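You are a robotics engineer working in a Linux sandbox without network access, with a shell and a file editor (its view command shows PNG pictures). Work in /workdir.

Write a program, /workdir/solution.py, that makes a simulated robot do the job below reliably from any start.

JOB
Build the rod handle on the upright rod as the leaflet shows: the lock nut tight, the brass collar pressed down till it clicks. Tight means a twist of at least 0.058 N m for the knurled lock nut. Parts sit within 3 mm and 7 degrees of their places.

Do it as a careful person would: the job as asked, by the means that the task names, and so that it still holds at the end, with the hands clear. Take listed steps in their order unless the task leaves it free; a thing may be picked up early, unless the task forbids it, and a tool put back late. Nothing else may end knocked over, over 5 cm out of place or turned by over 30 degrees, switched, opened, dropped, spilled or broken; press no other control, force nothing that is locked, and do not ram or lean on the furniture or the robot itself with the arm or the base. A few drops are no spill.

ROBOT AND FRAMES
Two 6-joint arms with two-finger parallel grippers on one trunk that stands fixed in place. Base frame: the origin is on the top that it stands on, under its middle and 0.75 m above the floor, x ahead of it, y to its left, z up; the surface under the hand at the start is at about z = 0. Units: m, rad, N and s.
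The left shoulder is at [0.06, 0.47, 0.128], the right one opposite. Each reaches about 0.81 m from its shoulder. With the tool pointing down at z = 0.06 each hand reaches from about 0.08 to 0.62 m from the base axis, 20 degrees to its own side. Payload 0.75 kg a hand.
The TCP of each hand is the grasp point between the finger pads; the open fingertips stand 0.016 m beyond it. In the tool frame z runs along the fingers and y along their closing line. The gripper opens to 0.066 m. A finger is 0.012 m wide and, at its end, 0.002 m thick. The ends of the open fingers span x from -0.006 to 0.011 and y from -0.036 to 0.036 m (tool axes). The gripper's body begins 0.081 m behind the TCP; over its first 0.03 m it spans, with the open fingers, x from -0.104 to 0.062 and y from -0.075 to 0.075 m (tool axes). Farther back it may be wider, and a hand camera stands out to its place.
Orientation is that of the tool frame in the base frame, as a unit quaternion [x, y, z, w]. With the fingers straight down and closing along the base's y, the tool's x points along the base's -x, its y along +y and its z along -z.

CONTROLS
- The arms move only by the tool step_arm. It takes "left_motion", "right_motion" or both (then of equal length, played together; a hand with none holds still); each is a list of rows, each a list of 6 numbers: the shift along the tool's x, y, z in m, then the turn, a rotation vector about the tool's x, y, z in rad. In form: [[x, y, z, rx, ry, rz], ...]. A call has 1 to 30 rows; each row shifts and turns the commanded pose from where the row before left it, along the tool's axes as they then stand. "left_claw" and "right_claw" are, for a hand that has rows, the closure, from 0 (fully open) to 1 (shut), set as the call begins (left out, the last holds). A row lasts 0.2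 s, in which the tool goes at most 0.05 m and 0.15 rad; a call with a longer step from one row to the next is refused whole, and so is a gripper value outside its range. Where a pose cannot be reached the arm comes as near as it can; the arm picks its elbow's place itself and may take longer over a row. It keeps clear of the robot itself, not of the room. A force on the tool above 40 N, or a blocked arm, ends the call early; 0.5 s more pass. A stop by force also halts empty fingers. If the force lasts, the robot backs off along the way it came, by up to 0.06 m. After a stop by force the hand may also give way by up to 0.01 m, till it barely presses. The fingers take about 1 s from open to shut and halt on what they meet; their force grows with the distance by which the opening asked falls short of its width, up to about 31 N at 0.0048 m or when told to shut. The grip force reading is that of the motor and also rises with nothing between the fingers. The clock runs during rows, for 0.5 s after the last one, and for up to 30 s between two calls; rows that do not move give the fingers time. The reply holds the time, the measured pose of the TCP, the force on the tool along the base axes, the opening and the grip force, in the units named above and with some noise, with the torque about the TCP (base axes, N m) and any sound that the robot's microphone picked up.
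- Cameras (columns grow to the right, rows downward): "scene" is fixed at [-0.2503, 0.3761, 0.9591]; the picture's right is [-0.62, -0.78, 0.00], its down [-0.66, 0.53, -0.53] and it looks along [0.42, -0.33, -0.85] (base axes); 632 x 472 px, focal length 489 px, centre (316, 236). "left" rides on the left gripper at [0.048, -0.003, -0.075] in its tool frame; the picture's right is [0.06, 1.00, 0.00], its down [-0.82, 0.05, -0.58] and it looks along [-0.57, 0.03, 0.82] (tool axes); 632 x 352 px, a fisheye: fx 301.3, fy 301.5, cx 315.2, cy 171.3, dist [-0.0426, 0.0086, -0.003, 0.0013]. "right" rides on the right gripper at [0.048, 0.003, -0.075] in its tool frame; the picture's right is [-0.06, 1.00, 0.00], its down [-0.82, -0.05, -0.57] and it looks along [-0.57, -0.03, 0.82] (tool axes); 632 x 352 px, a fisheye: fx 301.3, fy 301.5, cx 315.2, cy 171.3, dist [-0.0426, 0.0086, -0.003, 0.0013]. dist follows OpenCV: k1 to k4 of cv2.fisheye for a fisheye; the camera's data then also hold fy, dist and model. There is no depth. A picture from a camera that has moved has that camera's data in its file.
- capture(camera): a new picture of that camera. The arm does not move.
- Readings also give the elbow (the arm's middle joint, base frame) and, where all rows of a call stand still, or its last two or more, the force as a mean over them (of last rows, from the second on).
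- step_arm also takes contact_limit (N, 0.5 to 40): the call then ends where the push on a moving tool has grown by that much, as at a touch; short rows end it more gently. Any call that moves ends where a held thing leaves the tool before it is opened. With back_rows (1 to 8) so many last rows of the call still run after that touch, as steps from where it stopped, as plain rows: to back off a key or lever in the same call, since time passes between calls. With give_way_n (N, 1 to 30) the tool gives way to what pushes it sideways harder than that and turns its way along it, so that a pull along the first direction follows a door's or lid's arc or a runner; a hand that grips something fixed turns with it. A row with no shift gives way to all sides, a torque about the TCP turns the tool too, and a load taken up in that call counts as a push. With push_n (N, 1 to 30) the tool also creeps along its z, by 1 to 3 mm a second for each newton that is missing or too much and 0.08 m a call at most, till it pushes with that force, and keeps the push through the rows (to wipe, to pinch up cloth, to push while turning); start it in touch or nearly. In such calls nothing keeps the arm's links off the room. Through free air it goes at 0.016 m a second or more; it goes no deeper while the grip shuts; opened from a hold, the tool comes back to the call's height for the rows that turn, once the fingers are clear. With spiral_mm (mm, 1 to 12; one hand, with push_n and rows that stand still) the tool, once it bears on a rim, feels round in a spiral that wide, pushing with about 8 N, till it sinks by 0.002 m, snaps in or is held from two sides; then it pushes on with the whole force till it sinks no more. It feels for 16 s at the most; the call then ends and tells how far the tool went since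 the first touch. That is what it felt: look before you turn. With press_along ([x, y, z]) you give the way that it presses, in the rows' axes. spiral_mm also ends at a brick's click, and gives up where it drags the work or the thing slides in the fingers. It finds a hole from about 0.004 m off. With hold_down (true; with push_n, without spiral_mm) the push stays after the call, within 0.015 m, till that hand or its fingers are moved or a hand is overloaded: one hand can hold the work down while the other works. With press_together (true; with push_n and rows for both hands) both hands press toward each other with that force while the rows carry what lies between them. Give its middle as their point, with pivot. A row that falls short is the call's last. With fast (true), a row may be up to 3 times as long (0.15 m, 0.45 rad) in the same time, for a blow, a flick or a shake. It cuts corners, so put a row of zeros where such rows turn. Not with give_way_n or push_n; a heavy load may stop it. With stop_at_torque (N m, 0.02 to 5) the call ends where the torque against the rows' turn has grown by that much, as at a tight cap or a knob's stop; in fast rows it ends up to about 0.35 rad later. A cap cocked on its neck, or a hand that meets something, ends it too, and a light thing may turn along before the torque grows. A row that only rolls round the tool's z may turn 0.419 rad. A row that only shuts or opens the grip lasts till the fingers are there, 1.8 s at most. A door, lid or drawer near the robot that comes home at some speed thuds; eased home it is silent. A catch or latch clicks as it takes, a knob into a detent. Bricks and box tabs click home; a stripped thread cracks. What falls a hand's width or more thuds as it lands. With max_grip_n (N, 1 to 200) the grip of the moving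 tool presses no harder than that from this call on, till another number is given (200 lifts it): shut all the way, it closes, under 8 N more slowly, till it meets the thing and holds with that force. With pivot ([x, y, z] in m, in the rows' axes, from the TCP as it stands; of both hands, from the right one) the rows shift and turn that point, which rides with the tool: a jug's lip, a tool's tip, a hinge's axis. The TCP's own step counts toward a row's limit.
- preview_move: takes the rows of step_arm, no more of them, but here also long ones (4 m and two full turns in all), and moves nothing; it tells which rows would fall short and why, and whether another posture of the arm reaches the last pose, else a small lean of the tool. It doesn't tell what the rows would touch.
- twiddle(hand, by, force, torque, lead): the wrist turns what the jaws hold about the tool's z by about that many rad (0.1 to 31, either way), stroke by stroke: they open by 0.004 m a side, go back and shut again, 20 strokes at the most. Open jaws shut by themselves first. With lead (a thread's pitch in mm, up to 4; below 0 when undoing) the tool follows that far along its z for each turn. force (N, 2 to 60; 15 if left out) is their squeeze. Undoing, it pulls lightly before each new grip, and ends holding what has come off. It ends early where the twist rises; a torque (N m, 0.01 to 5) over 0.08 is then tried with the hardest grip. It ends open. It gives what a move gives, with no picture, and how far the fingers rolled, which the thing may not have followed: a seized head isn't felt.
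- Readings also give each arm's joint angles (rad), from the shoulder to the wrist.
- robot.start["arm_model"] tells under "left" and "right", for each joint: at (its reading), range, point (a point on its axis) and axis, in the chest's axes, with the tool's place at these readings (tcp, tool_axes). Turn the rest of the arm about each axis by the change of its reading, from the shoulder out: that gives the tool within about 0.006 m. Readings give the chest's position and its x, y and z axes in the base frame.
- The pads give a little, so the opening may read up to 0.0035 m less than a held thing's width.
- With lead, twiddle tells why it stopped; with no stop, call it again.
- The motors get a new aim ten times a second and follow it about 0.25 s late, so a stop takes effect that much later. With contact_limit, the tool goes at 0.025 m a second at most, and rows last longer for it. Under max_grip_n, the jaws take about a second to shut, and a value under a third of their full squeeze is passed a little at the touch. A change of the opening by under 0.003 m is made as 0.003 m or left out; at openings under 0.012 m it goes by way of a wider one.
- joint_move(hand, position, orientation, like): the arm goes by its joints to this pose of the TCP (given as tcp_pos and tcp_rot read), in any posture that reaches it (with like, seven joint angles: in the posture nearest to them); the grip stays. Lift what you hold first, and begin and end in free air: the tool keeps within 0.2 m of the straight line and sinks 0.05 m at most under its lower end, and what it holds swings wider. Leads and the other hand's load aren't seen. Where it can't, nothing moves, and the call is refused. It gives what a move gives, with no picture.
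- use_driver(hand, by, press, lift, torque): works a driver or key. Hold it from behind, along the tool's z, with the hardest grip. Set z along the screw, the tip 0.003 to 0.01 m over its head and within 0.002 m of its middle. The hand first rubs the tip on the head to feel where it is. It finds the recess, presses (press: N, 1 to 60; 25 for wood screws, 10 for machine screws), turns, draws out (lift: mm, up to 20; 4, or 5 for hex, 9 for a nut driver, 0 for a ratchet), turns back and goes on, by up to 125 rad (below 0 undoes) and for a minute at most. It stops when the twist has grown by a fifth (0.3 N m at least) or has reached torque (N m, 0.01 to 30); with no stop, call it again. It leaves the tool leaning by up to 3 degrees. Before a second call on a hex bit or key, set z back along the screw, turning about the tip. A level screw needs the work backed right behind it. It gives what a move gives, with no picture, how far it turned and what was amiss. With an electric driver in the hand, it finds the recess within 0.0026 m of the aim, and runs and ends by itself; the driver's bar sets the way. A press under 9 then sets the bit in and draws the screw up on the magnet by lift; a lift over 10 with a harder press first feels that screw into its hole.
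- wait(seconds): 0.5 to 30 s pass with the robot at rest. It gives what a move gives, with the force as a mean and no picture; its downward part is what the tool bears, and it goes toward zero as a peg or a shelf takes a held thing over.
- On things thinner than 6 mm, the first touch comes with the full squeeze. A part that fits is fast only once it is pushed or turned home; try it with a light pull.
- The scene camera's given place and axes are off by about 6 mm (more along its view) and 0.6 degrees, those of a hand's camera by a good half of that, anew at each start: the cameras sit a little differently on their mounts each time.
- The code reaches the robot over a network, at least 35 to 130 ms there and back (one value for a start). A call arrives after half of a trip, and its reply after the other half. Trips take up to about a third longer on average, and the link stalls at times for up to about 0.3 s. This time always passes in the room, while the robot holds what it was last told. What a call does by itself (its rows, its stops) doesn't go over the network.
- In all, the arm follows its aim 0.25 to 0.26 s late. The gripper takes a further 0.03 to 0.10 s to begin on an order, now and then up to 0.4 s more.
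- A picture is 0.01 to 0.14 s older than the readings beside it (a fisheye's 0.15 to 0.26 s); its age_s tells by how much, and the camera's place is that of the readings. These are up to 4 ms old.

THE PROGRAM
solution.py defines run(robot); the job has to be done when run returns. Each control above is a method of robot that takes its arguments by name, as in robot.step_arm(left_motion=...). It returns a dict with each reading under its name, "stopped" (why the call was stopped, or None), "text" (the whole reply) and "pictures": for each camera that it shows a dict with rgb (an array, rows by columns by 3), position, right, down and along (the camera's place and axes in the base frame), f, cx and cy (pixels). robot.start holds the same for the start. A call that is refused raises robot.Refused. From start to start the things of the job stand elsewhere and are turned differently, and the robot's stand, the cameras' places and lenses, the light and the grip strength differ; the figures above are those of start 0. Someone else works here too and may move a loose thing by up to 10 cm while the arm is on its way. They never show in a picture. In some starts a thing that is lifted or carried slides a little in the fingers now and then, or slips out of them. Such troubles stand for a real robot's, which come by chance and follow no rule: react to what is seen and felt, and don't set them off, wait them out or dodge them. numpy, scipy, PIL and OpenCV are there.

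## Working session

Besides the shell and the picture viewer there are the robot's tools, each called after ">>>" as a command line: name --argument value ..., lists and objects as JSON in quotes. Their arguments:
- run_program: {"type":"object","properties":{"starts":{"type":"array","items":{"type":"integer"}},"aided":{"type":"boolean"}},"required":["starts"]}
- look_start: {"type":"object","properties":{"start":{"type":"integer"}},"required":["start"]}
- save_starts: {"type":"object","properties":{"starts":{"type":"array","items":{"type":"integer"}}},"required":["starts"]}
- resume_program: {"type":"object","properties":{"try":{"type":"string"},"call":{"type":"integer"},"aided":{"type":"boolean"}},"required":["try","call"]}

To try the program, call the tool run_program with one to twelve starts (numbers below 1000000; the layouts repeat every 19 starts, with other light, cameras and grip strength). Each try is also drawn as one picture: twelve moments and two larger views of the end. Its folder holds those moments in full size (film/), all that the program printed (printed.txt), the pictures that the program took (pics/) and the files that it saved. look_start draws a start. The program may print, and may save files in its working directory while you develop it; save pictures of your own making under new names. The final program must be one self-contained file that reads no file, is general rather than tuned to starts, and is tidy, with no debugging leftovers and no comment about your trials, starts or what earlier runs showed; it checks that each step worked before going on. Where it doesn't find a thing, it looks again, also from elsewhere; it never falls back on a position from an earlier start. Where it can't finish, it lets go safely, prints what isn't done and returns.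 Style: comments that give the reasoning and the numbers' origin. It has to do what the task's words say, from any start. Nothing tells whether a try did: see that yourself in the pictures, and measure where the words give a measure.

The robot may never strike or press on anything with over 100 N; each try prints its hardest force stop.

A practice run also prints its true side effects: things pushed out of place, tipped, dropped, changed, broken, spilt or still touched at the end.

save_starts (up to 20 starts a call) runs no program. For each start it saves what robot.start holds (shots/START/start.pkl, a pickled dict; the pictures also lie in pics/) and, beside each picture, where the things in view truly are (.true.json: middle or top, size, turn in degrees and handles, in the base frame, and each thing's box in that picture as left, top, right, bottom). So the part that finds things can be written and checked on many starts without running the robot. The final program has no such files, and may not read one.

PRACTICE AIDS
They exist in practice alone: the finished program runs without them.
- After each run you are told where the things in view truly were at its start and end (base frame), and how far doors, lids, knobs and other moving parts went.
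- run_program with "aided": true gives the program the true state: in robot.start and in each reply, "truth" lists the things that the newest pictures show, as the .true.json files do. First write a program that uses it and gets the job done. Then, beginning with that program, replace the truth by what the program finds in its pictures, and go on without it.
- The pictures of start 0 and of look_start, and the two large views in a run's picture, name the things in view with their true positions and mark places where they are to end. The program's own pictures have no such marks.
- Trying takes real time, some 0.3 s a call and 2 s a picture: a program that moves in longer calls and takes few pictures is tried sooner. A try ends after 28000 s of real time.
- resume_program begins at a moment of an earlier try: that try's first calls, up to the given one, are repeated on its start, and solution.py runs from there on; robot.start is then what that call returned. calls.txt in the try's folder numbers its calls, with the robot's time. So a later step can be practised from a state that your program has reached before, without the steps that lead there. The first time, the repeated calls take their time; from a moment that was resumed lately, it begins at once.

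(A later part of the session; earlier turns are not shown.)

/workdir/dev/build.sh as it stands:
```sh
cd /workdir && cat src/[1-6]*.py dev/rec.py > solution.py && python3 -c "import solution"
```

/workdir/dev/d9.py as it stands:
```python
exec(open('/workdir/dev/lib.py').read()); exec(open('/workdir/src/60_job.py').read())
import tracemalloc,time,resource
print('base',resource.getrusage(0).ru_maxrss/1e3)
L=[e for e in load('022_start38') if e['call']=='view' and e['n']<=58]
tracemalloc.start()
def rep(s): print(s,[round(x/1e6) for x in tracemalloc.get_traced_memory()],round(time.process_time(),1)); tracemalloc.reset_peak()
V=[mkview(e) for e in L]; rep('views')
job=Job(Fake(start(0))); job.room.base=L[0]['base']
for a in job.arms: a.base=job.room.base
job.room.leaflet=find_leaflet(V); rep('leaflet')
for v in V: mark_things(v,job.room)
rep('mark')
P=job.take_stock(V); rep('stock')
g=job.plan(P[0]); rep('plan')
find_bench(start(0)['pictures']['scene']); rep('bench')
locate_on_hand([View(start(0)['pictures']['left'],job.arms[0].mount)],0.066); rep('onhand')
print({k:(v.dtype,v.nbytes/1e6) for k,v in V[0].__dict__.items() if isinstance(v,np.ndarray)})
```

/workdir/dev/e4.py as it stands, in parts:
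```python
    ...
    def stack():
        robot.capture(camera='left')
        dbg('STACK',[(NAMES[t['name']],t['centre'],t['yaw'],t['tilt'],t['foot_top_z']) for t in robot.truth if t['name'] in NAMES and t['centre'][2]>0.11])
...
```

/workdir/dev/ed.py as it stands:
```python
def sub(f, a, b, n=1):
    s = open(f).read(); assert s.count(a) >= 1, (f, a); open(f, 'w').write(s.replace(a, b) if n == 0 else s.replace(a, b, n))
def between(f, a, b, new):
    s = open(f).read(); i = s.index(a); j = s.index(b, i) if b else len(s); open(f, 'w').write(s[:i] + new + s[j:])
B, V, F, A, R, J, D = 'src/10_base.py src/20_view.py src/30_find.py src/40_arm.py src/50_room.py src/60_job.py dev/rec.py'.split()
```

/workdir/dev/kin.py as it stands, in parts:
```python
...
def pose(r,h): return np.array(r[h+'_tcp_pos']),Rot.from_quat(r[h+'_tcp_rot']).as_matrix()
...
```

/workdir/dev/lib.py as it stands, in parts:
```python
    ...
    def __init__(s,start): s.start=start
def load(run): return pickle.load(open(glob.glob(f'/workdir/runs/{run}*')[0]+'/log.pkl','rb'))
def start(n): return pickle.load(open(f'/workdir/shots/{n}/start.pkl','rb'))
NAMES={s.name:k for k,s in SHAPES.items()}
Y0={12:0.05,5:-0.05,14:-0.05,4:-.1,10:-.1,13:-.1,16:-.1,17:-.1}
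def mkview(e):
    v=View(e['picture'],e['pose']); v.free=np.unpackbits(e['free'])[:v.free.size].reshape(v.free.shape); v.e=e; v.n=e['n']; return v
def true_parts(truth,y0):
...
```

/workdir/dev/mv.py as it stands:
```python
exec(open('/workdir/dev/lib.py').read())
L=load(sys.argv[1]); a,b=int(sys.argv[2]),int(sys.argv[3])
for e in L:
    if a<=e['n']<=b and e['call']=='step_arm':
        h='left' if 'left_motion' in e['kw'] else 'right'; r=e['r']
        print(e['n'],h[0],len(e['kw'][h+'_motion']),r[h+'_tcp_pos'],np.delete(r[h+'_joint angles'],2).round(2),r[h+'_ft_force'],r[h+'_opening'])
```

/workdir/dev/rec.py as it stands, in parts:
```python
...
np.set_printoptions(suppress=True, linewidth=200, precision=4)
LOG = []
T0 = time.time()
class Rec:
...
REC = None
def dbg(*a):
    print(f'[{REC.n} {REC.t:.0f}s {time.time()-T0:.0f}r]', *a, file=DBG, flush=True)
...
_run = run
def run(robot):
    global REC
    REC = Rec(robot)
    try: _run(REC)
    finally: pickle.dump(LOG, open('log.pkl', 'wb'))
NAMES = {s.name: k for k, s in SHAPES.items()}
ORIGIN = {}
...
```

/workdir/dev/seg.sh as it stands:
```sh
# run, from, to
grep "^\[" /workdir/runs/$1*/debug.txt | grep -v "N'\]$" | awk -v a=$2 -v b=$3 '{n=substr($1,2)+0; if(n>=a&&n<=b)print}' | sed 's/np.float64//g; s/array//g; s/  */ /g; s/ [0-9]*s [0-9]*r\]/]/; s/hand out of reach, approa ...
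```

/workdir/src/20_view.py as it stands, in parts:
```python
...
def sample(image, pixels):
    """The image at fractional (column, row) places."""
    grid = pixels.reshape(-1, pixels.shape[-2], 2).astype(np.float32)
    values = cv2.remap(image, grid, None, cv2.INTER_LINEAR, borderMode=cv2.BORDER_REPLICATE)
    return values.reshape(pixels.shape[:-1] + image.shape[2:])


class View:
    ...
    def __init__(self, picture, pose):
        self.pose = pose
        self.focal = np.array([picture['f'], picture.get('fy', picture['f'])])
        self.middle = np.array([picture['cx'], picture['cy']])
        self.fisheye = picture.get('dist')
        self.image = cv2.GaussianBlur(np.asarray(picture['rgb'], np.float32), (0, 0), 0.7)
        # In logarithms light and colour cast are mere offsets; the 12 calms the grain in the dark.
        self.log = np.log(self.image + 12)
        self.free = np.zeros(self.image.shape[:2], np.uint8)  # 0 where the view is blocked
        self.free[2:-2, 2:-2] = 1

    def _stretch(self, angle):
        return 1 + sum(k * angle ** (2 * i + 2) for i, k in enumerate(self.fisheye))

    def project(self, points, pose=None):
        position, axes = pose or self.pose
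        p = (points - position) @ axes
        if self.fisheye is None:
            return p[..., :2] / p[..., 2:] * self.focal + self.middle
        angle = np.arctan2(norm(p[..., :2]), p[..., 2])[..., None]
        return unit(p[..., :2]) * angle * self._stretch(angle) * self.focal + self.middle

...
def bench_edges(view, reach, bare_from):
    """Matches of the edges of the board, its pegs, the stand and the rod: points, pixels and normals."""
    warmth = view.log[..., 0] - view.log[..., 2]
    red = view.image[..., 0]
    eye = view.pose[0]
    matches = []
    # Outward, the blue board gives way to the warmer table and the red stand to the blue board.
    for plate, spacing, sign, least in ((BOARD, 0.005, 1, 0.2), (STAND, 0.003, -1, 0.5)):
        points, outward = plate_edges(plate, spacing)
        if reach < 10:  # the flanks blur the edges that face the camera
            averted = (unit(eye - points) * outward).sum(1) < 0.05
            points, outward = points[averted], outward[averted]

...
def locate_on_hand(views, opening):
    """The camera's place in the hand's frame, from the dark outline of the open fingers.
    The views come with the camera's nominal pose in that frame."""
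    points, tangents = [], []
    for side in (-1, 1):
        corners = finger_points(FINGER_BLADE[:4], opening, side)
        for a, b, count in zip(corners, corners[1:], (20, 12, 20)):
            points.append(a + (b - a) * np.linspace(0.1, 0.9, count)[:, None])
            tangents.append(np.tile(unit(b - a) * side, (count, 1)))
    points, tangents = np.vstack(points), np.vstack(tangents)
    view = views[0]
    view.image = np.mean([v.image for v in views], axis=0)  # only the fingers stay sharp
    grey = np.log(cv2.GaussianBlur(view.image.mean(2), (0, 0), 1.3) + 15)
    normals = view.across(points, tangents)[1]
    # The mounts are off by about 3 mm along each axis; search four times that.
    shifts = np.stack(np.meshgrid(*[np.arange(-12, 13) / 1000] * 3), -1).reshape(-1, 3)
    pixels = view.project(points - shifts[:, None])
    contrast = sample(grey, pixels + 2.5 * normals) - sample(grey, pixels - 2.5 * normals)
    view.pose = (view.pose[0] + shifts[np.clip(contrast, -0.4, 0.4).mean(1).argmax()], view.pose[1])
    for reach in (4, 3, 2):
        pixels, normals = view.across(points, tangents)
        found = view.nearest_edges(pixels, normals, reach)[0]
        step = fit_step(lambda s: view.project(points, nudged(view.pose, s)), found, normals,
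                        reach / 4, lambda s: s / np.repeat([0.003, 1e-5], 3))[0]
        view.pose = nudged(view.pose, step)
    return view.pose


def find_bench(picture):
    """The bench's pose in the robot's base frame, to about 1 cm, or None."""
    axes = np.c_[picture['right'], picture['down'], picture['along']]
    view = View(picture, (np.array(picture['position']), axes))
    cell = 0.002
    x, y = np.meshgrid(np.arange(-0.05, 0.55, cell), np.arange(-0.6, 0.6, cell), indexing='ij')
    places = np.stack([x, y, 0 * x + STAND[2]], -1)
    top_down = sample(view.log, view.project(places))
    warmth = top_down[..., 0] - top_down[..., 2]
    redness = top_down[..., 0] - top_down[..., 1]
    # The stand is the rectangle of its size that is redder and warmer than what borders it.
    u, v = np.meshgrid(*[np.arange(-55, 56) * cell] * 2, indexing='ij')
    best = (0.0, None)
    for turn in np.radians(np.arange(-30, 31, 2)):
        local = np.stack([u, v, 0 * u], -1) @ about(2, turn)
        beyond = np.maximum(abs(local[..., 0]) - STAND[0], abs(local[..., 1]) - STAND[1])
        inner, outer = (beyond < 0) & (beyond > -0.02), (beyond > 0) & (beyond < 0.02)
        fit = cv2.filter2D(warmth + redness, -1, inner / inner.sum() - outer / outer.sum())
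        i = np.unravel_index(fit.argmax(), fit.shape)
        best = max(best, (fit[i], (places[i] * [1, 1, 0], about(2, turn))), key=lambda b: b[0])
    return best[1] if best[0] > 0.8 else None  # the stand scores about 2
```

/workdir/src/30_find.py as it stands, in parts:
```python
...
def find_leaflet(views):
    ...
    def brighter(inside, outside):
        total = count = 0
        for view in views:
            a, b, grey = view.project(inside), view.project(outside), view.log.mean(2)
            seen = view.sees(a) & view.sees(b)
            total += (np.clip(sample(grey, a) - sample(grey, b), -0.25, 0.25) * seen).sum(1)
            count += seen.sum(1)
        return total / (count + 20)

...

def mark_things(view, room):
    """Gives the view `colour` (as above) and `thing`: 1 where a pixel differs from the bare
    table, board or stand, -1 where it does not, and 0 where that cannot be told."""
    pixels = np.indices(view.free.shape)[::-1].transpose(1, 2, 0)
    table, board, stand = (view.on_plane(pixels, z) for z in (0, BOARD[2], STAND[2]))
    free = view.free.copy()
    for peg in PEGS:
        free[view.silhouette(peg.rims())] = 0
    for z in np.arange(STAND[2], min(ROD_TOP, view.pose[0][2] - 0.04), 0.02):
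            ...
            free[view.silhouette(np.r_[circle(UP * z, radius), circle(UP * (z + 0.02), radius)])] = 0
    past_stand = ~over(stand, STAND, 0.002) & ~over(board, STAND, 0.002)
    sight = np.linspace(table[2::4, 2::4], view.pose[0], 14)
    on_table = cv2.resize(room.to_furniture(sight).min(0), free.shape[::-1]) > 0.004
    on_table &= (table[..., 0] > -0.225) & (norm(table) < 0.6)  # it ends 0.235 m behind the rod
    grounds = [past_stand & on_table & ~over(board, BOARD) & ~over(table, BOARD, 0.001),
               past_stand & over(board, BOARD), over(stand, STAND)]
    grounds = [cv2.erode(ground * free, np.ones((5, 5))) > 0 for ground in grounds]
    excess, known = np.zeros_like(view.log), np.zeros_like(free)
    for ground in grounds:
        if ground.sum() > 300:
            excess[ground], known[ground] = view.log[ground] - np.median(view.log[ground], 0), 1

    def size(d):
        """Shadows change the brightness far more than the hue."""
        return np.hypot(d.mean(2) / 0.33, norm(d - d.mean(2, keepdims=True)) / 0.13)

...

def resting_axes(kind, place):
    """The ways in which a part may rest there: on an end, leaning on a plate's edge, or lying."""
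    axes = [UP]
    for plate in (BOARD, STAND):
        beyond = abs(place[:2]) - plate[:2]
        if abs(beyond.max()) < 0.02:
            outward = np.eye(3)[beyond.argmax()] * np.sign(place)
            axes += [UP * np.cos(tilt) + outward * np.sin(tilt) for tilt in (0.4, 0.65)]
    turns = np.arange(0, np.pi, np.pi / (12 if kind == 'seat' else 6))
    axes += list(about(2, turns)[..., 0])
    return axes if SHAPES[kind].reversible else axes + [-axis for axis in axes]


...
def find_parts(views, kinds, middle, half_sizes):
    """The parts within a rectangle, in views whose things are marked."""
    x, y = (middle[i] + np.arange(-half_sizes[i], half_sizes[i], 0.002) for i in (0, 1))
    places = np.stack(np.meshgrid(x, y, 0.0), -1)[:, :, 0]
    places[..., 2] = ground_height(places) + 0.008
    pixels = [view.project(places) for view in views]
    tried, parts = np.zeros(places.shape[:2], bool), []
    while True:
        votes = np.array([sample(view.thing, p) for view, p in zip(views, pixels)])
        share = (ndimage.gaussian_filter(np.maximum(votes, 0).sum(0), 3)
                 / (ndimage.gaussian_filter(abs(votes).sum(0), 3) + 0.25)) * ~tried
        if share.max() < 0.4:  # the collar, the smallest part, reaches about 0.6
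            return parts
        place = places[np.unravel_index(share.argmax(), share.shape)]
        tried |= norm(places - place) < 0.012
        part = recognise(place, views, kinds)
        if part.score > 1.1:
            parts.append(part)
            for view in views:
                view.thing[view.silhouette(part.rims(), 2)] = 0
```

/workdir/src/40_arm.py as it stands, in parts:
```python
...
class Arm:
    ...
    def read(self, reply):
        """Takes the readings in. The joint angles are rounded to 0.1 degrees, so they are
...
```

```bash
cd /workdir && cat > /tmp/e.py <<'EOF'
exec(open('dev/ed.py').read())
sub(V,'''        # In logarithms light and colour cast are mere offsets; the 12 calms the grain in the dark.
        self.log = np.log(self.image + 12)
''','')
sub(V,'''    def _stretch(self''','''    def log(self):
        """In logarithms light and colour cast are mere offsets; the 12 calms the dark's grain."""
        return np.log(self.image + 12)

    def _stretch(self''')
sub(V,'''    warmth = view.log[..., 0] - view.log[..., 2]
    red = view.image[..., 0]
''','''    warmth = view.log() @ np.float32([1, 0, -1])
    red = view.image[..., 0]
''')
sub(V,"sample(view.log, view.project(places))","sample(view.log(), view.project(places))")
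sub(V,'''    shifts = np.stack(np.meshgrid(*[np.arange(-12, 13) / 1000] * 3), -1).reshape(-1, 3)
    pixels = view.project(points - shifts[:, None])
    contrast = sample(grey, pixels + 2.5 * normals) - sample(grey, pixels - 2.5 * normals)
    view.pose = (view.pose[0] + shifts[np.clip(contrast, -0.4, 0.4).mean(1).argmax()], view.pose[1])
''','''    shifts, fits = np.array(list(product(range(-12, 13), repeat=3))) / 1000, []
    for some in np.split(shifts, 25):
        pixels = view.project(points - some[:, None])
        contrast = sample(grey, pixels + 2.5 * normals) - sample(grey, pixels - 2.5 * normals)
        fits.append(np.clip(contrast, -0.4, 0.4).mean(1))
    view.pose = (view.pose[0] + shifts[np.argmax(fits)], view.pose[1])
''')
sub(F,"view.log.mean(2)","view.log().mean(2)")
s=open(F).read(); i=s.index('def mark_things'); j=s.index('def resting_axes')
m=s[i:j].replace('view.log','log').replace("    excess, known = np.zeros","    log = view.log()\n    excess, known = np.zeros")
m=m.replace("    view.colour = (log - white) @ np.array([[1 / 3, 1, 0], [1 / 3, -1, 1], [1 / 3, 0, -1]])","    view.colour = np.float16((log - white) @ [[1 / 3, 1, 0], [1 / 3, -1, 1], [1 / 3, 0, -1]])")
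open(F,'w').write(s[:i]+m+s[j:])
sub(F,"pixels = [view.project(places) for view in views]","pixels = [np.float32(view.project(places)) for view in views]")
sub(D,"LOG = []\n","""class _Log:
    f = open('log.pkl', 'wb')
    def append(s, e): pickle.dump(e, s.f); s.f.flush()
LOG = _Log()
""")
sub(D,"""    try: _run(REC)
    finally: pickle.dump(LOG, open('log.pkl', 'wb'))
""","""    _run(REC)
    import resource; dbg('END cpu', time.process_time(), 'rss', resource.getrusage(0).ru_maxrss / 1e3)
""")
sub('dev/lib.py',"def load(run): return pickle.load(open(glob.glob(f'/workdir/runs/{run}*')[0]+'/log.pkl','rb'))","""def load(run):
    f=open(glob.glob(f'/workdir/runs/{run}*')[0]+'/log.pkl','rb'); L=[]
    try:
        while True:
            e=pickle.load(f); L+=e if isinstance(e,list) else [e]
    except (EOFError,pickle.UnpicklingError): return L""")
EOF
python3 /tmp/e.py; grep -n "\.log\b" src/*.py | grep -v "np.log"; python3 dev/d9.py; rm -rf runs/023_* 2>/dev/null; ls runs | tail -2
```

```text
src/20_view.py:157:    warmth = view.log() @ np.float32([1, 0, -1])
src/20_view.py:262:    top_down = sample(view.log(), view.project(places))
src/30_find.py:64:            a, b, grey = view.project(inside), view.project(outside), view.log().mean(2)
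src/30_find.py:119:    log = view.log()
base 99.02
views [52, 55] 0.8
leaflet [56, 123] 3.0
mark [96, 145] 9.4
stock [96, 159] 49.0
plan [96, 96] 49.3
bench [96, 122] 49.7
onhand [96, 108] 50.0
{'focal': (dtype('float64'), 1.6e-05), 'middle': (dtype('float64'), 1.6e-05), 'fisheye': (dtype('float64'), 3.2e-05), 'image': (dtype('float32'), 2.669568), 'free': (dtype('uint8'), 0.222464), 'thing': (dtype('float32'), 0.889856), 'colour': (dtype('float16'), 1.334784)}
022_start49
022_start50
```

```bash
cd /workdir && sh dev/build.sh
```

```text
(no output)
```

>>> run_program --starts '[39,40,41,44,45,51,52,55]' --aided true

```text
start 39: the program ran to its end; ended at 907 s after 657 calls; force stops 0; side effects: none; picture: runs/024_start39/film.png
truly, at the start (base frame, m): rubber butt ring middle [0.101, 0.233, 0.016], turned -26.0 degrees; pale cork ring middle [0.056, 0.12, 0.013], turned 31.0 degrees; pale cork ring middle [0.342, 0.314, 0.006], turned -86.0 degrees; dark cork ring middle [0.207, 0.247, 0.016], turned -88.0 degrees; pale cork ring middle [0.209, -0.156, 0.016], turned -63.0 degrees; dark cork ring middle [0.021, 0.205, 0.006], turned 45.0 degrees; reel seat middle [0.225, -0.251, 0.043], turned 108.0 degrees; sliding hood middle [0.169, -0.244, 0.017], turned -2.0 degrees; dark cork ring middle [0.272, 0.07, 0.016], turned -110.0 degrees; pale cork ring middle [0.085, 0.326, 0.006], turned 10.0 degrees; cork nose cone middle [0.31, -0.056, 0.017], turned 29.0 degrees; knurled lock nut middle [0.065, -0.232, 0.016], turned 106.0 degrees; brass collar middle [0.12, -0.252, 0.015], turned -118.0 degrees; rod stand middle [0.183, 0.0, 0.125], turned -90.0 degrees; rod work board middle [0.183, 0.0, 0.008], turned -90.0 degrees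; leaflet middle [0.471, -0.283, 0.133], turned -87.0 degrees
truly, at the end (base frame, m): rubber butt ring middle [0.184, 0.001, 0.042], turned 67.0 degrees; pale cork ring middle [0.183, 0.0, 0.054], turned 102.0 degrees; pale cork ring middle [0.183, 0.0, 0.067], turned -40.0 degrees; dark cork ring middle [0.183, 0.0, 0.184], turned -26.0 degrees; pale cork ring middle [0.184, 0.0, 0.092], turned 161.0 degrees; dark cork ring middle [0.184, 0.001, 0.105], turned -127.0 degrees; reel seat middle [0.184, 0.0, 0.144], turned 75.0 degrees; sliding hood middle [0.184, 0.0, 0.156], turned -72.0 degrees; dark cork ring middle [0.184, 0.001, 0.079], turned -85.0 degrees; pale cork ring middle [0.085, 0.326, 0.006], turned 10.0 degrees; cork nose cone middle [0.311, -0.055, 0.017], turned 22.0 degrees; knurled lock nut middle [0.184, 0.0, 0.169], turned -162.0 degrees; brass collar middle [0.12, -0.252, 0.015], turned -118.0 degrees; leaflet middle [0.471, -0.283, 0.133], turned -87.0 degrees; paint box middle [0.449, -0.69, 0.008], turned -175.0 degrees
Trying again: the pale cork ring lies where the fingers cannot get at it
Trying again: the pale cork ring lies where the fingers cannot get at it
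Trying again: the pale cork ring lies where the fingers cannot get at it
Trying again: the pale cork ring lies where the fingers cannot get at it
Trying again: the pale cork ring lies where the fingers cannot get at it
Giving up: the pale cork ring lies where the fingers cannot get at it. Not done: the pale cork ring, the cork nose cone, the brass collar, pressing the collar home

start 40: the program ran to its end; ended at 196 s after 102 calls; force stops 0; side effects: none; picture: runs/024_start40/film.png
truly, at the start (base frame, m): rubber butt ring middle [0.039, 0.327, 0.006], turned 87.0 degrees; pale cork ring middle [0.109, 0.16, 0.016], turned -84.0 degrees; pale cork ring middle [0.316, 0.246, 0.012], turned 43.0 degrees; dark cork ring middle [0.201, -0.116, 0.016], turned 32.0 degrees; pale cork ring middle [0.275, 0.089, 0.016], turned -50.0 degrees; dark cork ring middle [0.179, 0.154, 0.016], turned -23.0 degrees; reel seat middle [0.281, -0.006, 0.043], turned 151.0 degrees; sliding hood middle [0.103, -0.275, 0.017], turned -11.0 degrees; dark cork ring middle [0.334, 0.156, 0.006], turned -47.0 degrees; pale cork ring middle [0.031, 0.226, 0.006], turned 161.0 degrees; cork nose cone middle [0.274, -0.14, 0.02], turned 144.0 degrees; knurled lock nut middle [0.141, -0.202, 0.016], turned 14.0 degrees; brass collar middle [0.186, -0.226, 0.015], turned -95.0 degrees; rod stand middle [0.183, 0.0, 0.125], turned -90.0 degrees; rod work board middle [0.183, 0.0, 0.008], turned -90.0 degrees; leaflet middle [0.483, -0.265, 0.133], turned -85.0 degrees
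truly, at the end (base frame, m): rubber butt ring middle [0.039, 0.327, 0.006], turned 87.0 degrees; pale cork ring middle [0.109, 0.16, 0.016], turned -84.0 degrees; pale cork ring middle [0.316, 0.246, 0.012], turned 43.0 degrees; dark cork ring middle [0.201, -0.116, 0.016], turned 32.0 degrees; pale cork ring middle [0.275, 0.089, 0.016], turned -50.0 degrees; dark cork ring middle [0.179, 0.154, 0.016], turned -23.0 degrees; reel seat middle [0.281, -0.006, 0.043], turned 151.0 degrees; sliding hood middle [0.103, -0.275, 0.017], turned -11.0 degrees; dark cork ring middle [0.334, 0.156, 0.006], turned -47.0 degrees; pale cork ring middle [0.031, 0.226, 0.006], turned 161.0 degrees; cork nose cone middle [0.274, -0.14, 0.02], turned 144.0 degrees; knurled lock nut middle [0.141, -0.202, 0.016], turned 14.0 degrees; brass collar middle [0.186, -0.226, 0.015], turned -95.0 degrees; leaflet middle [0.483, -0.265, 0.133], turned -85.0 degrees; paint box middle [0.449, -0.69, 0.008], turned -175.0 degrees
Trying again: the rubber butt ring lies where the fingers cannot get at it
Trying again: the rubber butt ring lies where the fingers cannot get at it
Trying again: the rubber butt ring lies where the fingers cannot get at it
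Trying again: the rubber butt ring lies where the fingers cannot get at it
Trying again: the rubber butt ring lies where the fingers cannot get at it
Giving up: the rubber butt ring lies where the fingers cannot get at it. Not done: the rubber butt ring, the pale cork ring, the pale cork ring, the dark cork ring, the pale cork ring, the dark cork ring, the reel seat, the sliding hood, the knurled lock nut, tightening the nut, the dark cork ring, the pale cork ring, the cork nose cone, the brass collar, pressing the collar home

start 41: the program ran to its end; ended at 1057 s after 792 calls; force stops 0; side effects: rod board is still touched; picture: runs/024_start41/film.png
truly, at the start (base frame, m): rubber butt ring middle [0.137, 0.237, 0.016], turned -94.0 degrees; pale cork ring middle [0.027, -0.16, 0.006], turned 101.0 degrees; pale cork ring middle [0.312, 0.183, 0.012], turned 17.0 degrees; dark cork ring middle [0.085, 0.204, 0.016], turned -156.0 degrees; pale cork ring middle [0.333, 0.124, 0.006], turned -177.0 degrees; dark cork ring middle [0.116, 0.134, 0.016], turned 0.0 degrees; reel seat middle [0.253, -0.112, 0.043], turned -143.0 degrees; sliding hood middle [0.205, -0.267, 0.017], turned 57.0 degrees; dark cork ring middle [0.281, 0.008, 0.016], turned 148.0 degrees; pale cork ring middle [0.033, 0.326, 0.006], turned 41.0 degrees; cork nose cone middle [0.277, -0.183, 0.02], turned 100.0 degrees; knurled lock nut middle [0.139, -0.193, 0.016], turned 79.0 degrees; brass collar middle [0.022, -0.233, 0.005], turned 103.0 degrees; leaflet middle [0.483, -0.293, 0.133], turned -80.0 degrees; paint box middle [0.449, -0.69, 0.008], turned -175.0 degrees; art brush middle [0.636, -0.715, 0.125], turned -175.0 degrees
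truly, at the end (base frame, m): rubber butt ring middle [0.182, 0.002, 0.042], turned -1.0 degrees; pale cork ring middle [0.181, 0.002, 0.067], turned -141.0 degrees; pale cork ring middle [0.182, 0.002, 0.196], turned -37.0 degrees; dark cork ring middle [0.182, 0.002, 0.105], turned -57.0 degrees; pale cork ring middle [0.181, 0.002, 0.092], turned -157.0 degrees; dark cork ring middle [0.182, 0.002, 0.08], turned 76.0 degrees; reel seat middle [0.181, 0.002, 0.144], turned -142.0 degrees; sliding hood middle [0.181, 0.002, 0.156], turned -10.0 degrees; dark cork ring middle [0.182, 0.002, 0.184], turned 178.0 degrees; pale cork ring middle [0.182, 0.002, 0.054], turned -145.0 degrees; cork nose cone middle [0.182, 0.002, 0.213], turned 106.0 degrees; knurled lock nut middle [0.181, 0.002, 0.169], turned 173.0 degrees; brass collar middle [0.021, -0.233, 0.005], turned 103.0 degrees; rod work board middle [0.182, 0.001, 0.008], turned -90.0 degrees; rod stand middle [0.182, 0.002, 0.125], turned -90.0 degrees
Trying again: the knurled lock nut is no longer where it was
Trying again: a move fell short
Trying again: a move fell short
Trying again: a move fell short
Trying again: a move fell short
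Trying again: a move fell short
Giving up: a move fell short. Not done: the brass collar, pressing the collar home

start 44: the program ran to its end; ended at 1140 s after 832 calls; force stops 0; side effects: none; picture: runs/024_start44/film.png
truly, at the start (base frame, m): rubber butt ring middle [0.109, 0.178, 0.016], turned -52.0 degrees; pale cork ring middle [0.021, 0.174, 0.006], turned 57.0 degrees; pale cork ring middle [0.253, 0.264, 0.016], turned 38.0 degrees; dark cork ring middle [0.093, 0.278, 0.016], turned -60.0 degrees; pale cork ring middle [0.31, 0.082, 0.013], turned 30.0 degrees; dark cork ring middle [0.021, 0.24, 0.006], turned -147.0 degrees; reel seat middle [0.321, 0.017, 0.033], turned 113.0 degrees; sliding hood middle [0.177, -0.174, 0.017], turned 76.0 degrees; dark cork ring middle [0.264, 0.185, 0.016], turned 59.0 degrees; pale cork ring middle [0.026, 0.319, 0.006], turned 157.0 degrees; cork nose cone middle [0.312, -0.235, 0.016], turned 148.0 degrees; knurled lock nut middle [0.189, -0.268, 0.016], turned 52.0 degrees; brass collar middle [0.091, -0.255, 0.015], turned 27.0 degrees; leaflet middle [0.503, -0.24, 0.133], turned -79.0 degrees; paint box middle [0.449, -0.69, 0.008], turned -175.0 degrees; art brush middle [0.634, -0.688, 0.126], turned 140.0 degrees
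truly, at the end (base frame, m): rubber butt ring middle [0.183, -0.002, 0.042], turned 43.0 degrees; pale cork ring middle [0.183, -0.001, 0.092], turned -78.0 degrees; pale cork ring middle [0.183, -0.001, 0.054], turned 106.0 degrees; dark cork ring middle [0.183, -0.002, 0.105], turned 39.0 degrees; pale cork ring middle [0.183, -0.002, 0.196], turned -84.0 degrees; dark cork ring middle [0.183, -0.002, 0.184], turned 12.0 degrees; reel seat middle [0.183, -0.002, 0.144], turned 124.0 degrees; sliding hood middle [0.183, -0.002, 0.156], turned -11.0 degrees; dark cork ring middle [0.183, -0.001, 0.08], turned 99.0 degrees; pale cork ring middle [0.183, -0.001, 0.067], turned -23.0 degrees; cork nose cone middle [0.183, -0.001, 0.213], turned -98.0 degrees; knurled lock nut middle [0.183, -0.002, 0.169], turned 175.0 degrees; brass collar middle [0.183, -0.001, 0.228], turned -70.0 degrees; leaflet middle [0.503, -0.24, 0.133], turned -79.0 degrees; paint box middle [0.449, -0.69, 0.008], turned -175.0 degrees
Trying again: the fingers did not get round the nut
The handle is built.

start 45: the program ran to its end; ended at 1048 s after 782 calls; force stops 0; side effects: none; picture: runs/024_start45/film.png
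truly, at the start (base frame, m): rubber butt ring middle [0.141, 0.211, 0.016], turned 97.0 degrees; pale cork ring middle [0.091, 0.327, 0.006], turned -147.0 degrees; pale cork ring middle [0.244, 0.142, 0.016], turned 98.0 degrees; dark cork ring middle [0.026, 0.279, 0.006], turned -100.0 degrees; pale cork ring middle [0.272, 0.07, 0.016], turned -65.0 degrees; dark cork ring middle [0.085, 0.203, 0.016], turned -107.0 degrees; reel seat middle [0.298, -0.258, 0.043], turned -118.0 degrees; sliding hood middle [0.077, -0.164, 0.017], turned 22.0 degrees; dark cork ring middle [0.308, 0.21, 0.014], turned 81.0 degrees; pale cork ring middle [0.028, 0.156, 0.006], turned 101.0 degrees; cork nose cone middle [0.274, -0.071, 0.02], turned 112.0 degrees; knurled lock nut middle [0.083, -0.252, 0.016], turned 1.0 degrees; brass collar middle [0.028, -0.123, 0.005], turned 56.0 degrees; rod stand middle [0.183, 0.0, 0.125], turned -90.0 degrees; rod work board middle [0.183, 0.0, 0.008], turned -90.0 degrees; leaflet middle [0.495, -0.265, 0.133], turned -75.0 degrees
truly, at the end (base frame, m): rubber butt ring middle [0.183, 0.0, 0.042], turned 147.0 degrees; pale cork ring middle [0.183, 0.0, 0.092], turned 52.0 degrees; pale cork ring middle [0.183, 0.0, 0.067], turned 151.0 degrees; dark cork ring middle [0.183, 0.0, 0.105], turned 71.0 degrees; pale cork ring middle [0.183, 0.0, 0.054], turned -31.0 degrees; dark cork ring middle [0.183, -0.001, 0.08], turned -10.0 degrees; reel seat middle [0.183, 0.0, 0.144], turned -129.0 degrees; sliding hood middle [0.183, -0.001, 0.156], turned -55.0 degrees; dark cork ring middle [0.183, 0.0, 0.184], turned -31.0 degrees; pale cork ring middle [0.183, 0.0, 0.196], turned -4.0 degrees; cork nose cone middle [0.183, 0.0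, 0.213], turned 119.0 degrees; knurled lock nut middle [0.183, 0.0, 0.169], turned -168.0 degrees; brass collar middle [0.183, 0.0, 0.228], turned 164.0 degrees; leaflet middle [0.495, -0.265, 0.133], turned -75.0 degrees; paint box middle [0.449, -0.69, 0.008], turned -175.0 degrees
Trying again: the pale cork ring is no longer where it was
The handle is built.

start 51: the program ran to its end; ended at 1159 s after 872 calls; force stops 0; side effects: none; picture: runs/024_start51/film.png
truly, at the start (base frame, m): rubber butt ring middle [0.124, 0.181, 0.016], turned 150.0 degrees; pale cork ring middle [0.023, 0.081, 0.006], turned -106.0 degrees; pale cork ring middle [0.281, -0.061, 0.016], turned -33.0 degrees; dark cork ring middle [0.163, 0.095, 0.016], turned -90.0 degrees; pale cork ring middle [0.214, 0.061, 0.016], turned -100.0 degrees; dark cork ring middle [0.109, 0.095, 0.016], turned 164.0 degrees; reel seat middle [0.253, -0.208, 0.043], turned -99.0 degrees; sliding hood middle [0.185, -0.223, 0.017], turned -63.0 degrees; dark cork ring middle [0.3, 0.167, 0.016], turned 106.0 degrees; pale cork ring middle [0.029, 0.19, 0.006], turned -65.0 degrees; cork nose cone middle [0.316, -0.119, 0.015], turned 95.0 degrees; knurled lock nut middle [0.126, 0.035, 0.016], turned -145.0 degrees; brass collar middle [0.144, -0.28, 0.015], turned -84.0 degrees; leaflet middle [0.457, -0.338, 0.133], turned -93.0 degrees; rod stand middle [0.183, -0.1, 0.125], turned -90.0 degrees; rod work board middle [0.183, -0.1, 0.008], turned -90.0 degrees
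truly, at the end (base frame, m): rubber butt ring middle [0.182, -0.1, 0.042], turned -113.0 degrees; pale cork ring middle [0.182, -0.1, 0.197], turned -97.0 degrees; pale cork ring middle [0.182, -0.1, 0.067], turned -5.0 degrees; dark cork ring middle [0.182, -0.1, 0.08], turned -18.0 degrees; pale cork ring middle [0.182, -0.1, 0.054], turned -71.0 degrees; dark cork ring middle [0.182, -0.1, 0.184], turned -121.0 degrees; reel seat middle [0.182, -0.1, 0.145], turned -108.0 degrees; sliding hood middle [0.181, -0.1, 0.156], turned -127.0 degrees; dark cork ring middle [0.181, -0.1, 0.105], turned 152.0 degrees; pale cork ring middle [0.182, -0.101, 0.092], turned -1.0 degrees; cork nose cone middle [0.181, -0.1, 0.213], turned 39.0 degrees; knurled lock nut middle [0.182, -0.1, 0.169], turned -98.0 degrees; brass collar middle [0.182, -0.1, 0.228], turned -151.0 degrees; leaflet middle [0.457, -0.338, 0.133], turned -93.0 degrees
Trying again: a move fell short
Trying again: a move fell short
Trying again: a move fell short
Trying again: a move fell short
The handle is built.

start 52: the program ran to its end; ended at 1125 s after 853 calls; force stops 1, the hardest at 42 N; side effects: none; picture: runs/024_start52/film.png
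truly, at the start (base frame, m): rubber butt ring middle [0.046, 0.275, 0.006], turned 14.0 degrees; pale cork ring middle [0.043, 0.164, 0.006], turned -119.0 degrees; pale cork ring middle [0.316, 0.04, 0.012], turned -112.0 degrees; dark cork ring middle [0.163, 0.145, 0.016], turned -90.0 degrees; pale cork ring middle [0.264, 0.132, 0.016], turned 108.0 degrees; dark cork ring middle [0.095, 0.183, 0.016], turned 79.0 degrees; reel seat middle [0.27, -0.26, 0.043], turned -83.0 degrees; sliding hood middle [0.205, -0.247, 0.017], turned 33.0 degrees; dark cork ring middle [0.25, -0.164, 0.016], turned -88.0 degrees; pale cork ring middle [0.079, 0.102, 0.016], turned 98.0 degrees; cork nose cone middle [0.32, -0.272, 0.015], turned 169.0 degrees; knurled lock nut middle [0.026, -0.251, 0.006], turned 72.0 degrees; brass collar middle [0.08, -0.309, 0.015], turned -101.0 degrees; leaflet middle [0.469, -0.285, 0.133], turned -95.0 degrees; rod stand middle [0.183, -0.05, 0.125], turned -90.0 degrees; rod work board middle [0.183, -0.05, 0.008], turned -90.0 degrees
truly, at the end (base frame, m): rubber butt ring middle [0.183, -0.049, 0.042], turned -134.0 degrees; pale cork ring middle [0.183, -0.049, 0.092], turned 118.0 degrees; pale cork ring middle [0.183, -0.049, 0.197], turned 135.0 degrees; dark cork ring middle [0.183, -0.049, 0.08], turned -15.0 degrees; pale cork ring middle [0.183, -0.049, 0.054], turned 150.0 degrees; dark cork ring middle [0.183, -0.049, 0.184], turned -168.0 degrees; reel seat middle [0.183, -0.049, 0.145], turned -103.0 degrees; sliding hood middle [0.183, -0.05, 0.156], turned -67.0 degrees; dark cork ring middle [0.183, -0.049, 0.105], turned -81.0 degrees; pale cork ring middle [0.183, -0.049, 0.067], turned 177.0 degrees;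 cork nose cone middle [0.183, -0.05, 0.213], turned -58.0 degrees; knurled lock nut middle [0.183, -0.049, 0.169], turned -128.0 degrees; brass collar middle [0.183, -0.049, 0.228], turned 168.0 degrees; leaflet middle [0.469, -0.285, 0.133], turned -95.0 degrees; paint box middle [0.449, -0.74, 0.008], turned -175.0 degrees
Trying again: the rubber butt ring is no longer where it was
Trying again: stopped in row 23 (left hand): the force on the tool passed its limit at 42 N (the readings are from after the stop); the commanded pose is now the measured one
Trying again: the fingers did not get round the nut
Trying again: the fingers did not get round the nut
The handle is built.

start 55: the program ran to its end; ended at 993 s after 774 calls; force stops 0; side effects: none; picture: runs/024_start55/film.png
truly, at the start (base frame, m): rubber butt ring middle [0.135, 0.107, 0.016], turned 116.0 degrees; pale cork ring middle [0.088, 0.228, 0.006], turned -139.0 degrees; pale cork ring middle [0.275, 0.023, 0.016], turned 116.0 degrees; dark cork ring middle [0.189, 0.086, 0.016], turned -45.0 degrees; pale cork ring middle [0.313, -0.143, 0.012], turned -109.0 degrees; dark cork ring middle [0.065, 0.109, 0.016], turned -142.0 degrees; reel seat middle [0.258, -0.233, 0.043], turned -7.0 degrees; sliding hood middle [0.08, -0.291, 0.017], turned -67.0 degrees; dark cork ring middle [0.272, 0.229, 0.006], turned -37.0 degrees; pale cork ring middle [0.163, 0.16, 0.016], turned -90.0 degrees; cork nose cone middle [0.328, -0.021, 0.01], turned -153.0 degrees; knurled lock nut middle [0.191, -0.287, 0.016], turned 103.0 degrees; brass collar middle [0.018, -0.175, 0.005], turned -174.0 degrees; leaflet middle [0.507, -0.374, 0.133], turned -97.0 degrees;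 rod stand middle [0.183, -0.1, 0.125], turned -90.0 degrees; rod work board middle [0.183, -0.1, 0.008], turned -90.0 degrees
truly, at the end (base frame, m): rubber butt ring middle [0.182, -0.099, 0.042], turned -178.0 degrees; pale cork ring middle [0.182, -0.1, 0.092], turned -85.0 degrees; pale cork ring middle [0.182, -0.1, 0.054], turned 90.0 degrees; dark cork ring middle [0.182, -0.1, 0.079], turned -1.0 degrees; pale cork ring middle [0.182, -0.1, 0.196], turned -48.0 degrees; dark cork ring middle [0.182, -0.1, 0.105], turned -51.0 degrees; reel seat middle [0.182, -0.1, 0.144], turned -89.0 degrees; sliding hood middle [0.181, -0.1, 0.156], turned -171.0 degrees; dark cork ring middle [0.182, -0.1, 0.184], turned 31.0 degrees; pale cork ring middle [0.182, -0.1, 0.067], turned -1.0 degrees; cork nose cone middle [0.182, -0.1, 0.213], turned -126.0 degrees; knurled lock nut middle [0.182, -0.1, 0.169], turned 9.0 degrees; brass collar middle [0.182, -0.1, 0.228], turned -53.0 degrees; leaflet middle [0.507, -0.374, 0.133], turned -97.0 degrees
Trying again: the sliding hood is no longer where it was
The handle is built.
```

```bash
cd /workdir; grep -h END runs/024*/debug.txt; for r in 41 51; do grep "out of reach" runs/024_start$r/debug.txt | cut -c1-330 | head -4; done; sh dev/seg.sh 024_start41 765 792 150; python3 dev/mv.py 024_start41 765 792
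```

```text
[657 907s 2102r] END cpu 95.724545748 rss 279.552
[102 196s 311r] END cpu 46.608836274 rss 279.376
[792 1057s 2432r] END cpu 103.399946591 rss 279.096
[832 1140s 2608r] END cpu 77.175473659 rss 284.684
[782 1048s 2161r] END cpu 98.733868921 rss 279.792
[872 1159s 2296r] END cpu 90.265181227 rss 279.7
[853 1125s 2310r] END cpu 84.787702573 rss 280.284
[774 993s 2082r] END cpu 80.224876162 rss 277.036
[780 1046s 2388r]    >> step_arm ["right hand out of reach, approached as far as the arm can: row 1 (row 1: the arm would meet the robot's body; short by 0.015 m and 0.017 rad)"]
[781 1047s 2389r]    >> step_arm ["right hand out of reach, approached as far as the arm can: row 1 (row 1: the arm would meet the robot's body; short by 0.007 m and 0.017 rad)"]
[782 1048s 2393r]    >> step_arm ["right hand out of reach, approached as far as the arm can: row 1 (row 1: the arm would meet the robot's body; short by 0.005 m and 0.07 rad)"]
[783 1049s 2397r]    >> step_arm ["right hand out of reach, approached as far as the arm can: row 1 (row 1: the arm would meet the robot's body; short by 0.007 m and 0.017 rad)"]
[642 848s 1847r]    >> step_arm ["left hand out of reach, approached as far as the arm can: row 1 (row 1: the arm would meet the robot's body; short by 0.01 m and 0.017 rad)"]
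[656 876s 1882r]    >> step_arm ["left hand out of reach, approached as far as the arm can: row 1 (row 1: the arm would meet the robot's body; short by 0.005 m and 0.0 rad)"]
[667 902s 1913r]    >> step_arm ["left hand out of reach, approached as far as the arm can: row 1 (row 1: the arm would meet the robot's body; short by 0.006 m and 0.052 rad)"]
[681 931s 1945r]    >> step_arm ["left hand out of reach, approached as far as the arm can: row 1 (row 1: the arm would meet the robot's body; short by 0.007 m and 0.0 rad)"]
[768] look right matches 25 corr [ 0. -0.3 0.1] [-0.03 0. 0.02]
[771] look right matches 29 corr [ 0.1 -0.4 0.2] [-0.04 -0. 0.02]
[771] stock [('collar', 1.76)] 1
[771] SINGLED collar [-160.5 -234.7 4.9] tilt 0.0 score 1.76 err [-0.5 0.3 -0.1] true tilt 0 yaw 103.0
[771] plan collar [-0.1605 -0.2347 0.0049] ('right', (-1.6), ([-0.01, -0.71, -0.71]), ([1.7, 0.4, 2. , 0.1, 1.5, 0.1]))
[774] look right matches 45 corr [ 0. -0.7 0.4] [-0.07 -0.02 -0.04]
[775] settle 0.0 [ 0.9 -1.3 0.4]
[777] look right matches 34 corr [ 0. -0.7 0.5] [-0.06 -0.02 -0.03]
[778] settle 0.0 [-0.9 0.5 -0.7]
[780] >> step_arm ["right : row 1 (row 1: the arm would meet the robot's body; short by 0.015 m and 0.017 rad)"]
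[780] TROUBLE Traceback (most recent call last):
[781] >> step_arm ["right : row 1 (row 1: the arm would meet the robot's body; short by 0.007 m and 0.017 rad)"]
[782] >> step_arm ["right : row 1 (row 1: the arm would meet the robot's body; short by 0.005 m and 0.07 rad)"]
[782] TROUBLE Traceback (most recent call last):
[783] >> step_arm ["right : row 1 (row 1: the arm would meet the robot's body; short by 0.007 m and 0.017 rad)"]
[784] >> step_arm ["right : row 1 (row 1: the arm would meet the robot's body; short by 0.004 m and 0.052 rad)"]
[784] TROUBLE Traceback (most recent call last):
[785] >> step_arm ["right : row 1 (row 1: the arm would meet the robot's body; short by 0.008 m and 0.017 rad)"]
[786] >> step_arm ["right : row 1 (row 1: the arm would meet the robot's body; short by 0.005 m and 0.052 rad)"]
[786] TROUBLE Traceback (most recent call last):
[787] >> step_arm ["right : row 1 (row 1: the arm would meet the robot's body; short by 0.008 m and 0.017 rad)"]
[788] >> step_arm ["right : row 1 (row 1: the arm would meet the robot's body; short by 0.005 m and 0.052 rad)"]
[788] TROUBLE Traceback (most recent call last):
[789] >> step_arm ["right : row 1 (row 1: the arm would meet the robot's body; short by 0.005 m and 0.017 rad)"]
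[790] >> step_arm ["right : row 1 (row 1: the arm would meet the robot's body; short by 0.005 m and 0.052 rad)"]
[790] TROUBLE Traceback (most recent call last):
[791] >> step_arm ["right : row 1 (row 1: the arm would meet the robot's body; short by 0.005 m and 0.017 rad)"]
[792] >> step_arm ["right : row 1 (row 1: the arm would meet the robot's body; short by 0.017 m and 0.052 rad)"]
[792] END cpu 103.399946591 rss 279.096
765 r 30 [-0.001, -0.2644, 0.0604] [ 2.03 -0.25  2.45 -0.22  1.02 -0.55] [-4.4, 9.8, -0.4] 0.066
766 r 8 [-0.0083, -0.2481, 0.0785] [ 2.37 -0.29  2.54 -0.71  1.03 -1.  ] [-7.2, 7.7, -1.8] 0.066
769 r 30 [0.0609, -0.2228, 0.0766] [1.01 0.06 2.31 0.73 1.36 0.62] [-6.4, -9.1, 0.3] 0.066
772 r 12 [0.0118, -0.22, 0.0556] [1.68 0.32 1.93 0.11 1.61 0.14] [1.0, -12.5, 1.1] 0.032
775 r 5 [0.0128, -0.2231, 0.0286] [1.67 0.39 1.95 0.11 1.55 0.13] [-0.4, 3.1, 3.8] 0.032
778 r 3 [0.011, -0.221, 0.0094] [1.67 0.44 1.95 0.12 1.5  0.13] [1.7, -10.2, 3.7] 0.032
779 r 5 [0.0108, -0.2203, 0.0091] [1.67 0.44 1.95 0.12 1.5  0.13] [0.6, -8.8, 1.7] 0.0163
780 r 5 [0.0108, -0.2202, 0.0095] [1.67 0.44 1.94 0.12 1.5  0.13] [1.9, -11.3, 1.1] 0.0163
781 r 2 [0.0107, -0.2201, 0.0096] [1.67 0.44 1.94 0.12 1.5  0.13] [2.1, -9.2, 0.1] 0.0163
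782 r 21 [0.009, -0.2199, 0.0101] [1.68 0.44 1.94 0.12 1.5  0.13] [-0.4, -9.3, 2.1] 0.0655
783 r 2 [0.009, -0.2197, 0.0101] [1.68 0.44 1.94 0.12 1.5  0.13] [0.1, -8.3, 2.1] 0.0658
784 r 23 [0.0091, -0.2196, 0.0102] [1.68 0.44 1.94 0.12 1.5  0.13] [0.2, -9.7, 1.6] 0.0658
785 r 2 [0.0091, -0.2195, 0.0102] [1.68 0.44 1.94 0.12 1.5  0.13] [-0.3, -8.4, 1.4] 0.0658
786 r 23 [0.0091, -0.2194, 0.0102] [1.68 0.44 1.94 0.12 1.5  0.13] [-0.1, -7.0, 1.3] 0.0658
787 r 2 [0.0092, -0.2193, 0.0103] [1.68 0.44 1.94 0.12 1.5  0.13] [-0.1, -7.5, 2.0] 0.0658
788 r 23 [0.0092, -0.2192, 0.0103] [1.68 0.44 1.94 0.12 1.5  0.13] [0.0, -6.2, 2.8] 0.0658
789 r 2 [0.0092, -0.2191, 0.0103] [1.68 0.44 1.94 0.12 1.5  0.13] [-0.5, -6.5, 1.9] 0.0658
790 r 23 [0.0092, -0.219, 0.0104] [1.68 0.44 1.94 0.12 1.5  0.13] [-0.3, -6.5, 2.4] 0.0658
791 r 2 [0.0092, -0.219, 0.0104] [1.68 0.44 1.94 0.12 1.5  0.13] [-0.9, -5.6, 1.6] 0.0658
792 r 14 [0.0092, -0.2189, 0.0104] [1.68 0.44 1.94 0.12 1.5  0.13] [0.1, -4.5, 1.9] 0.0658
```

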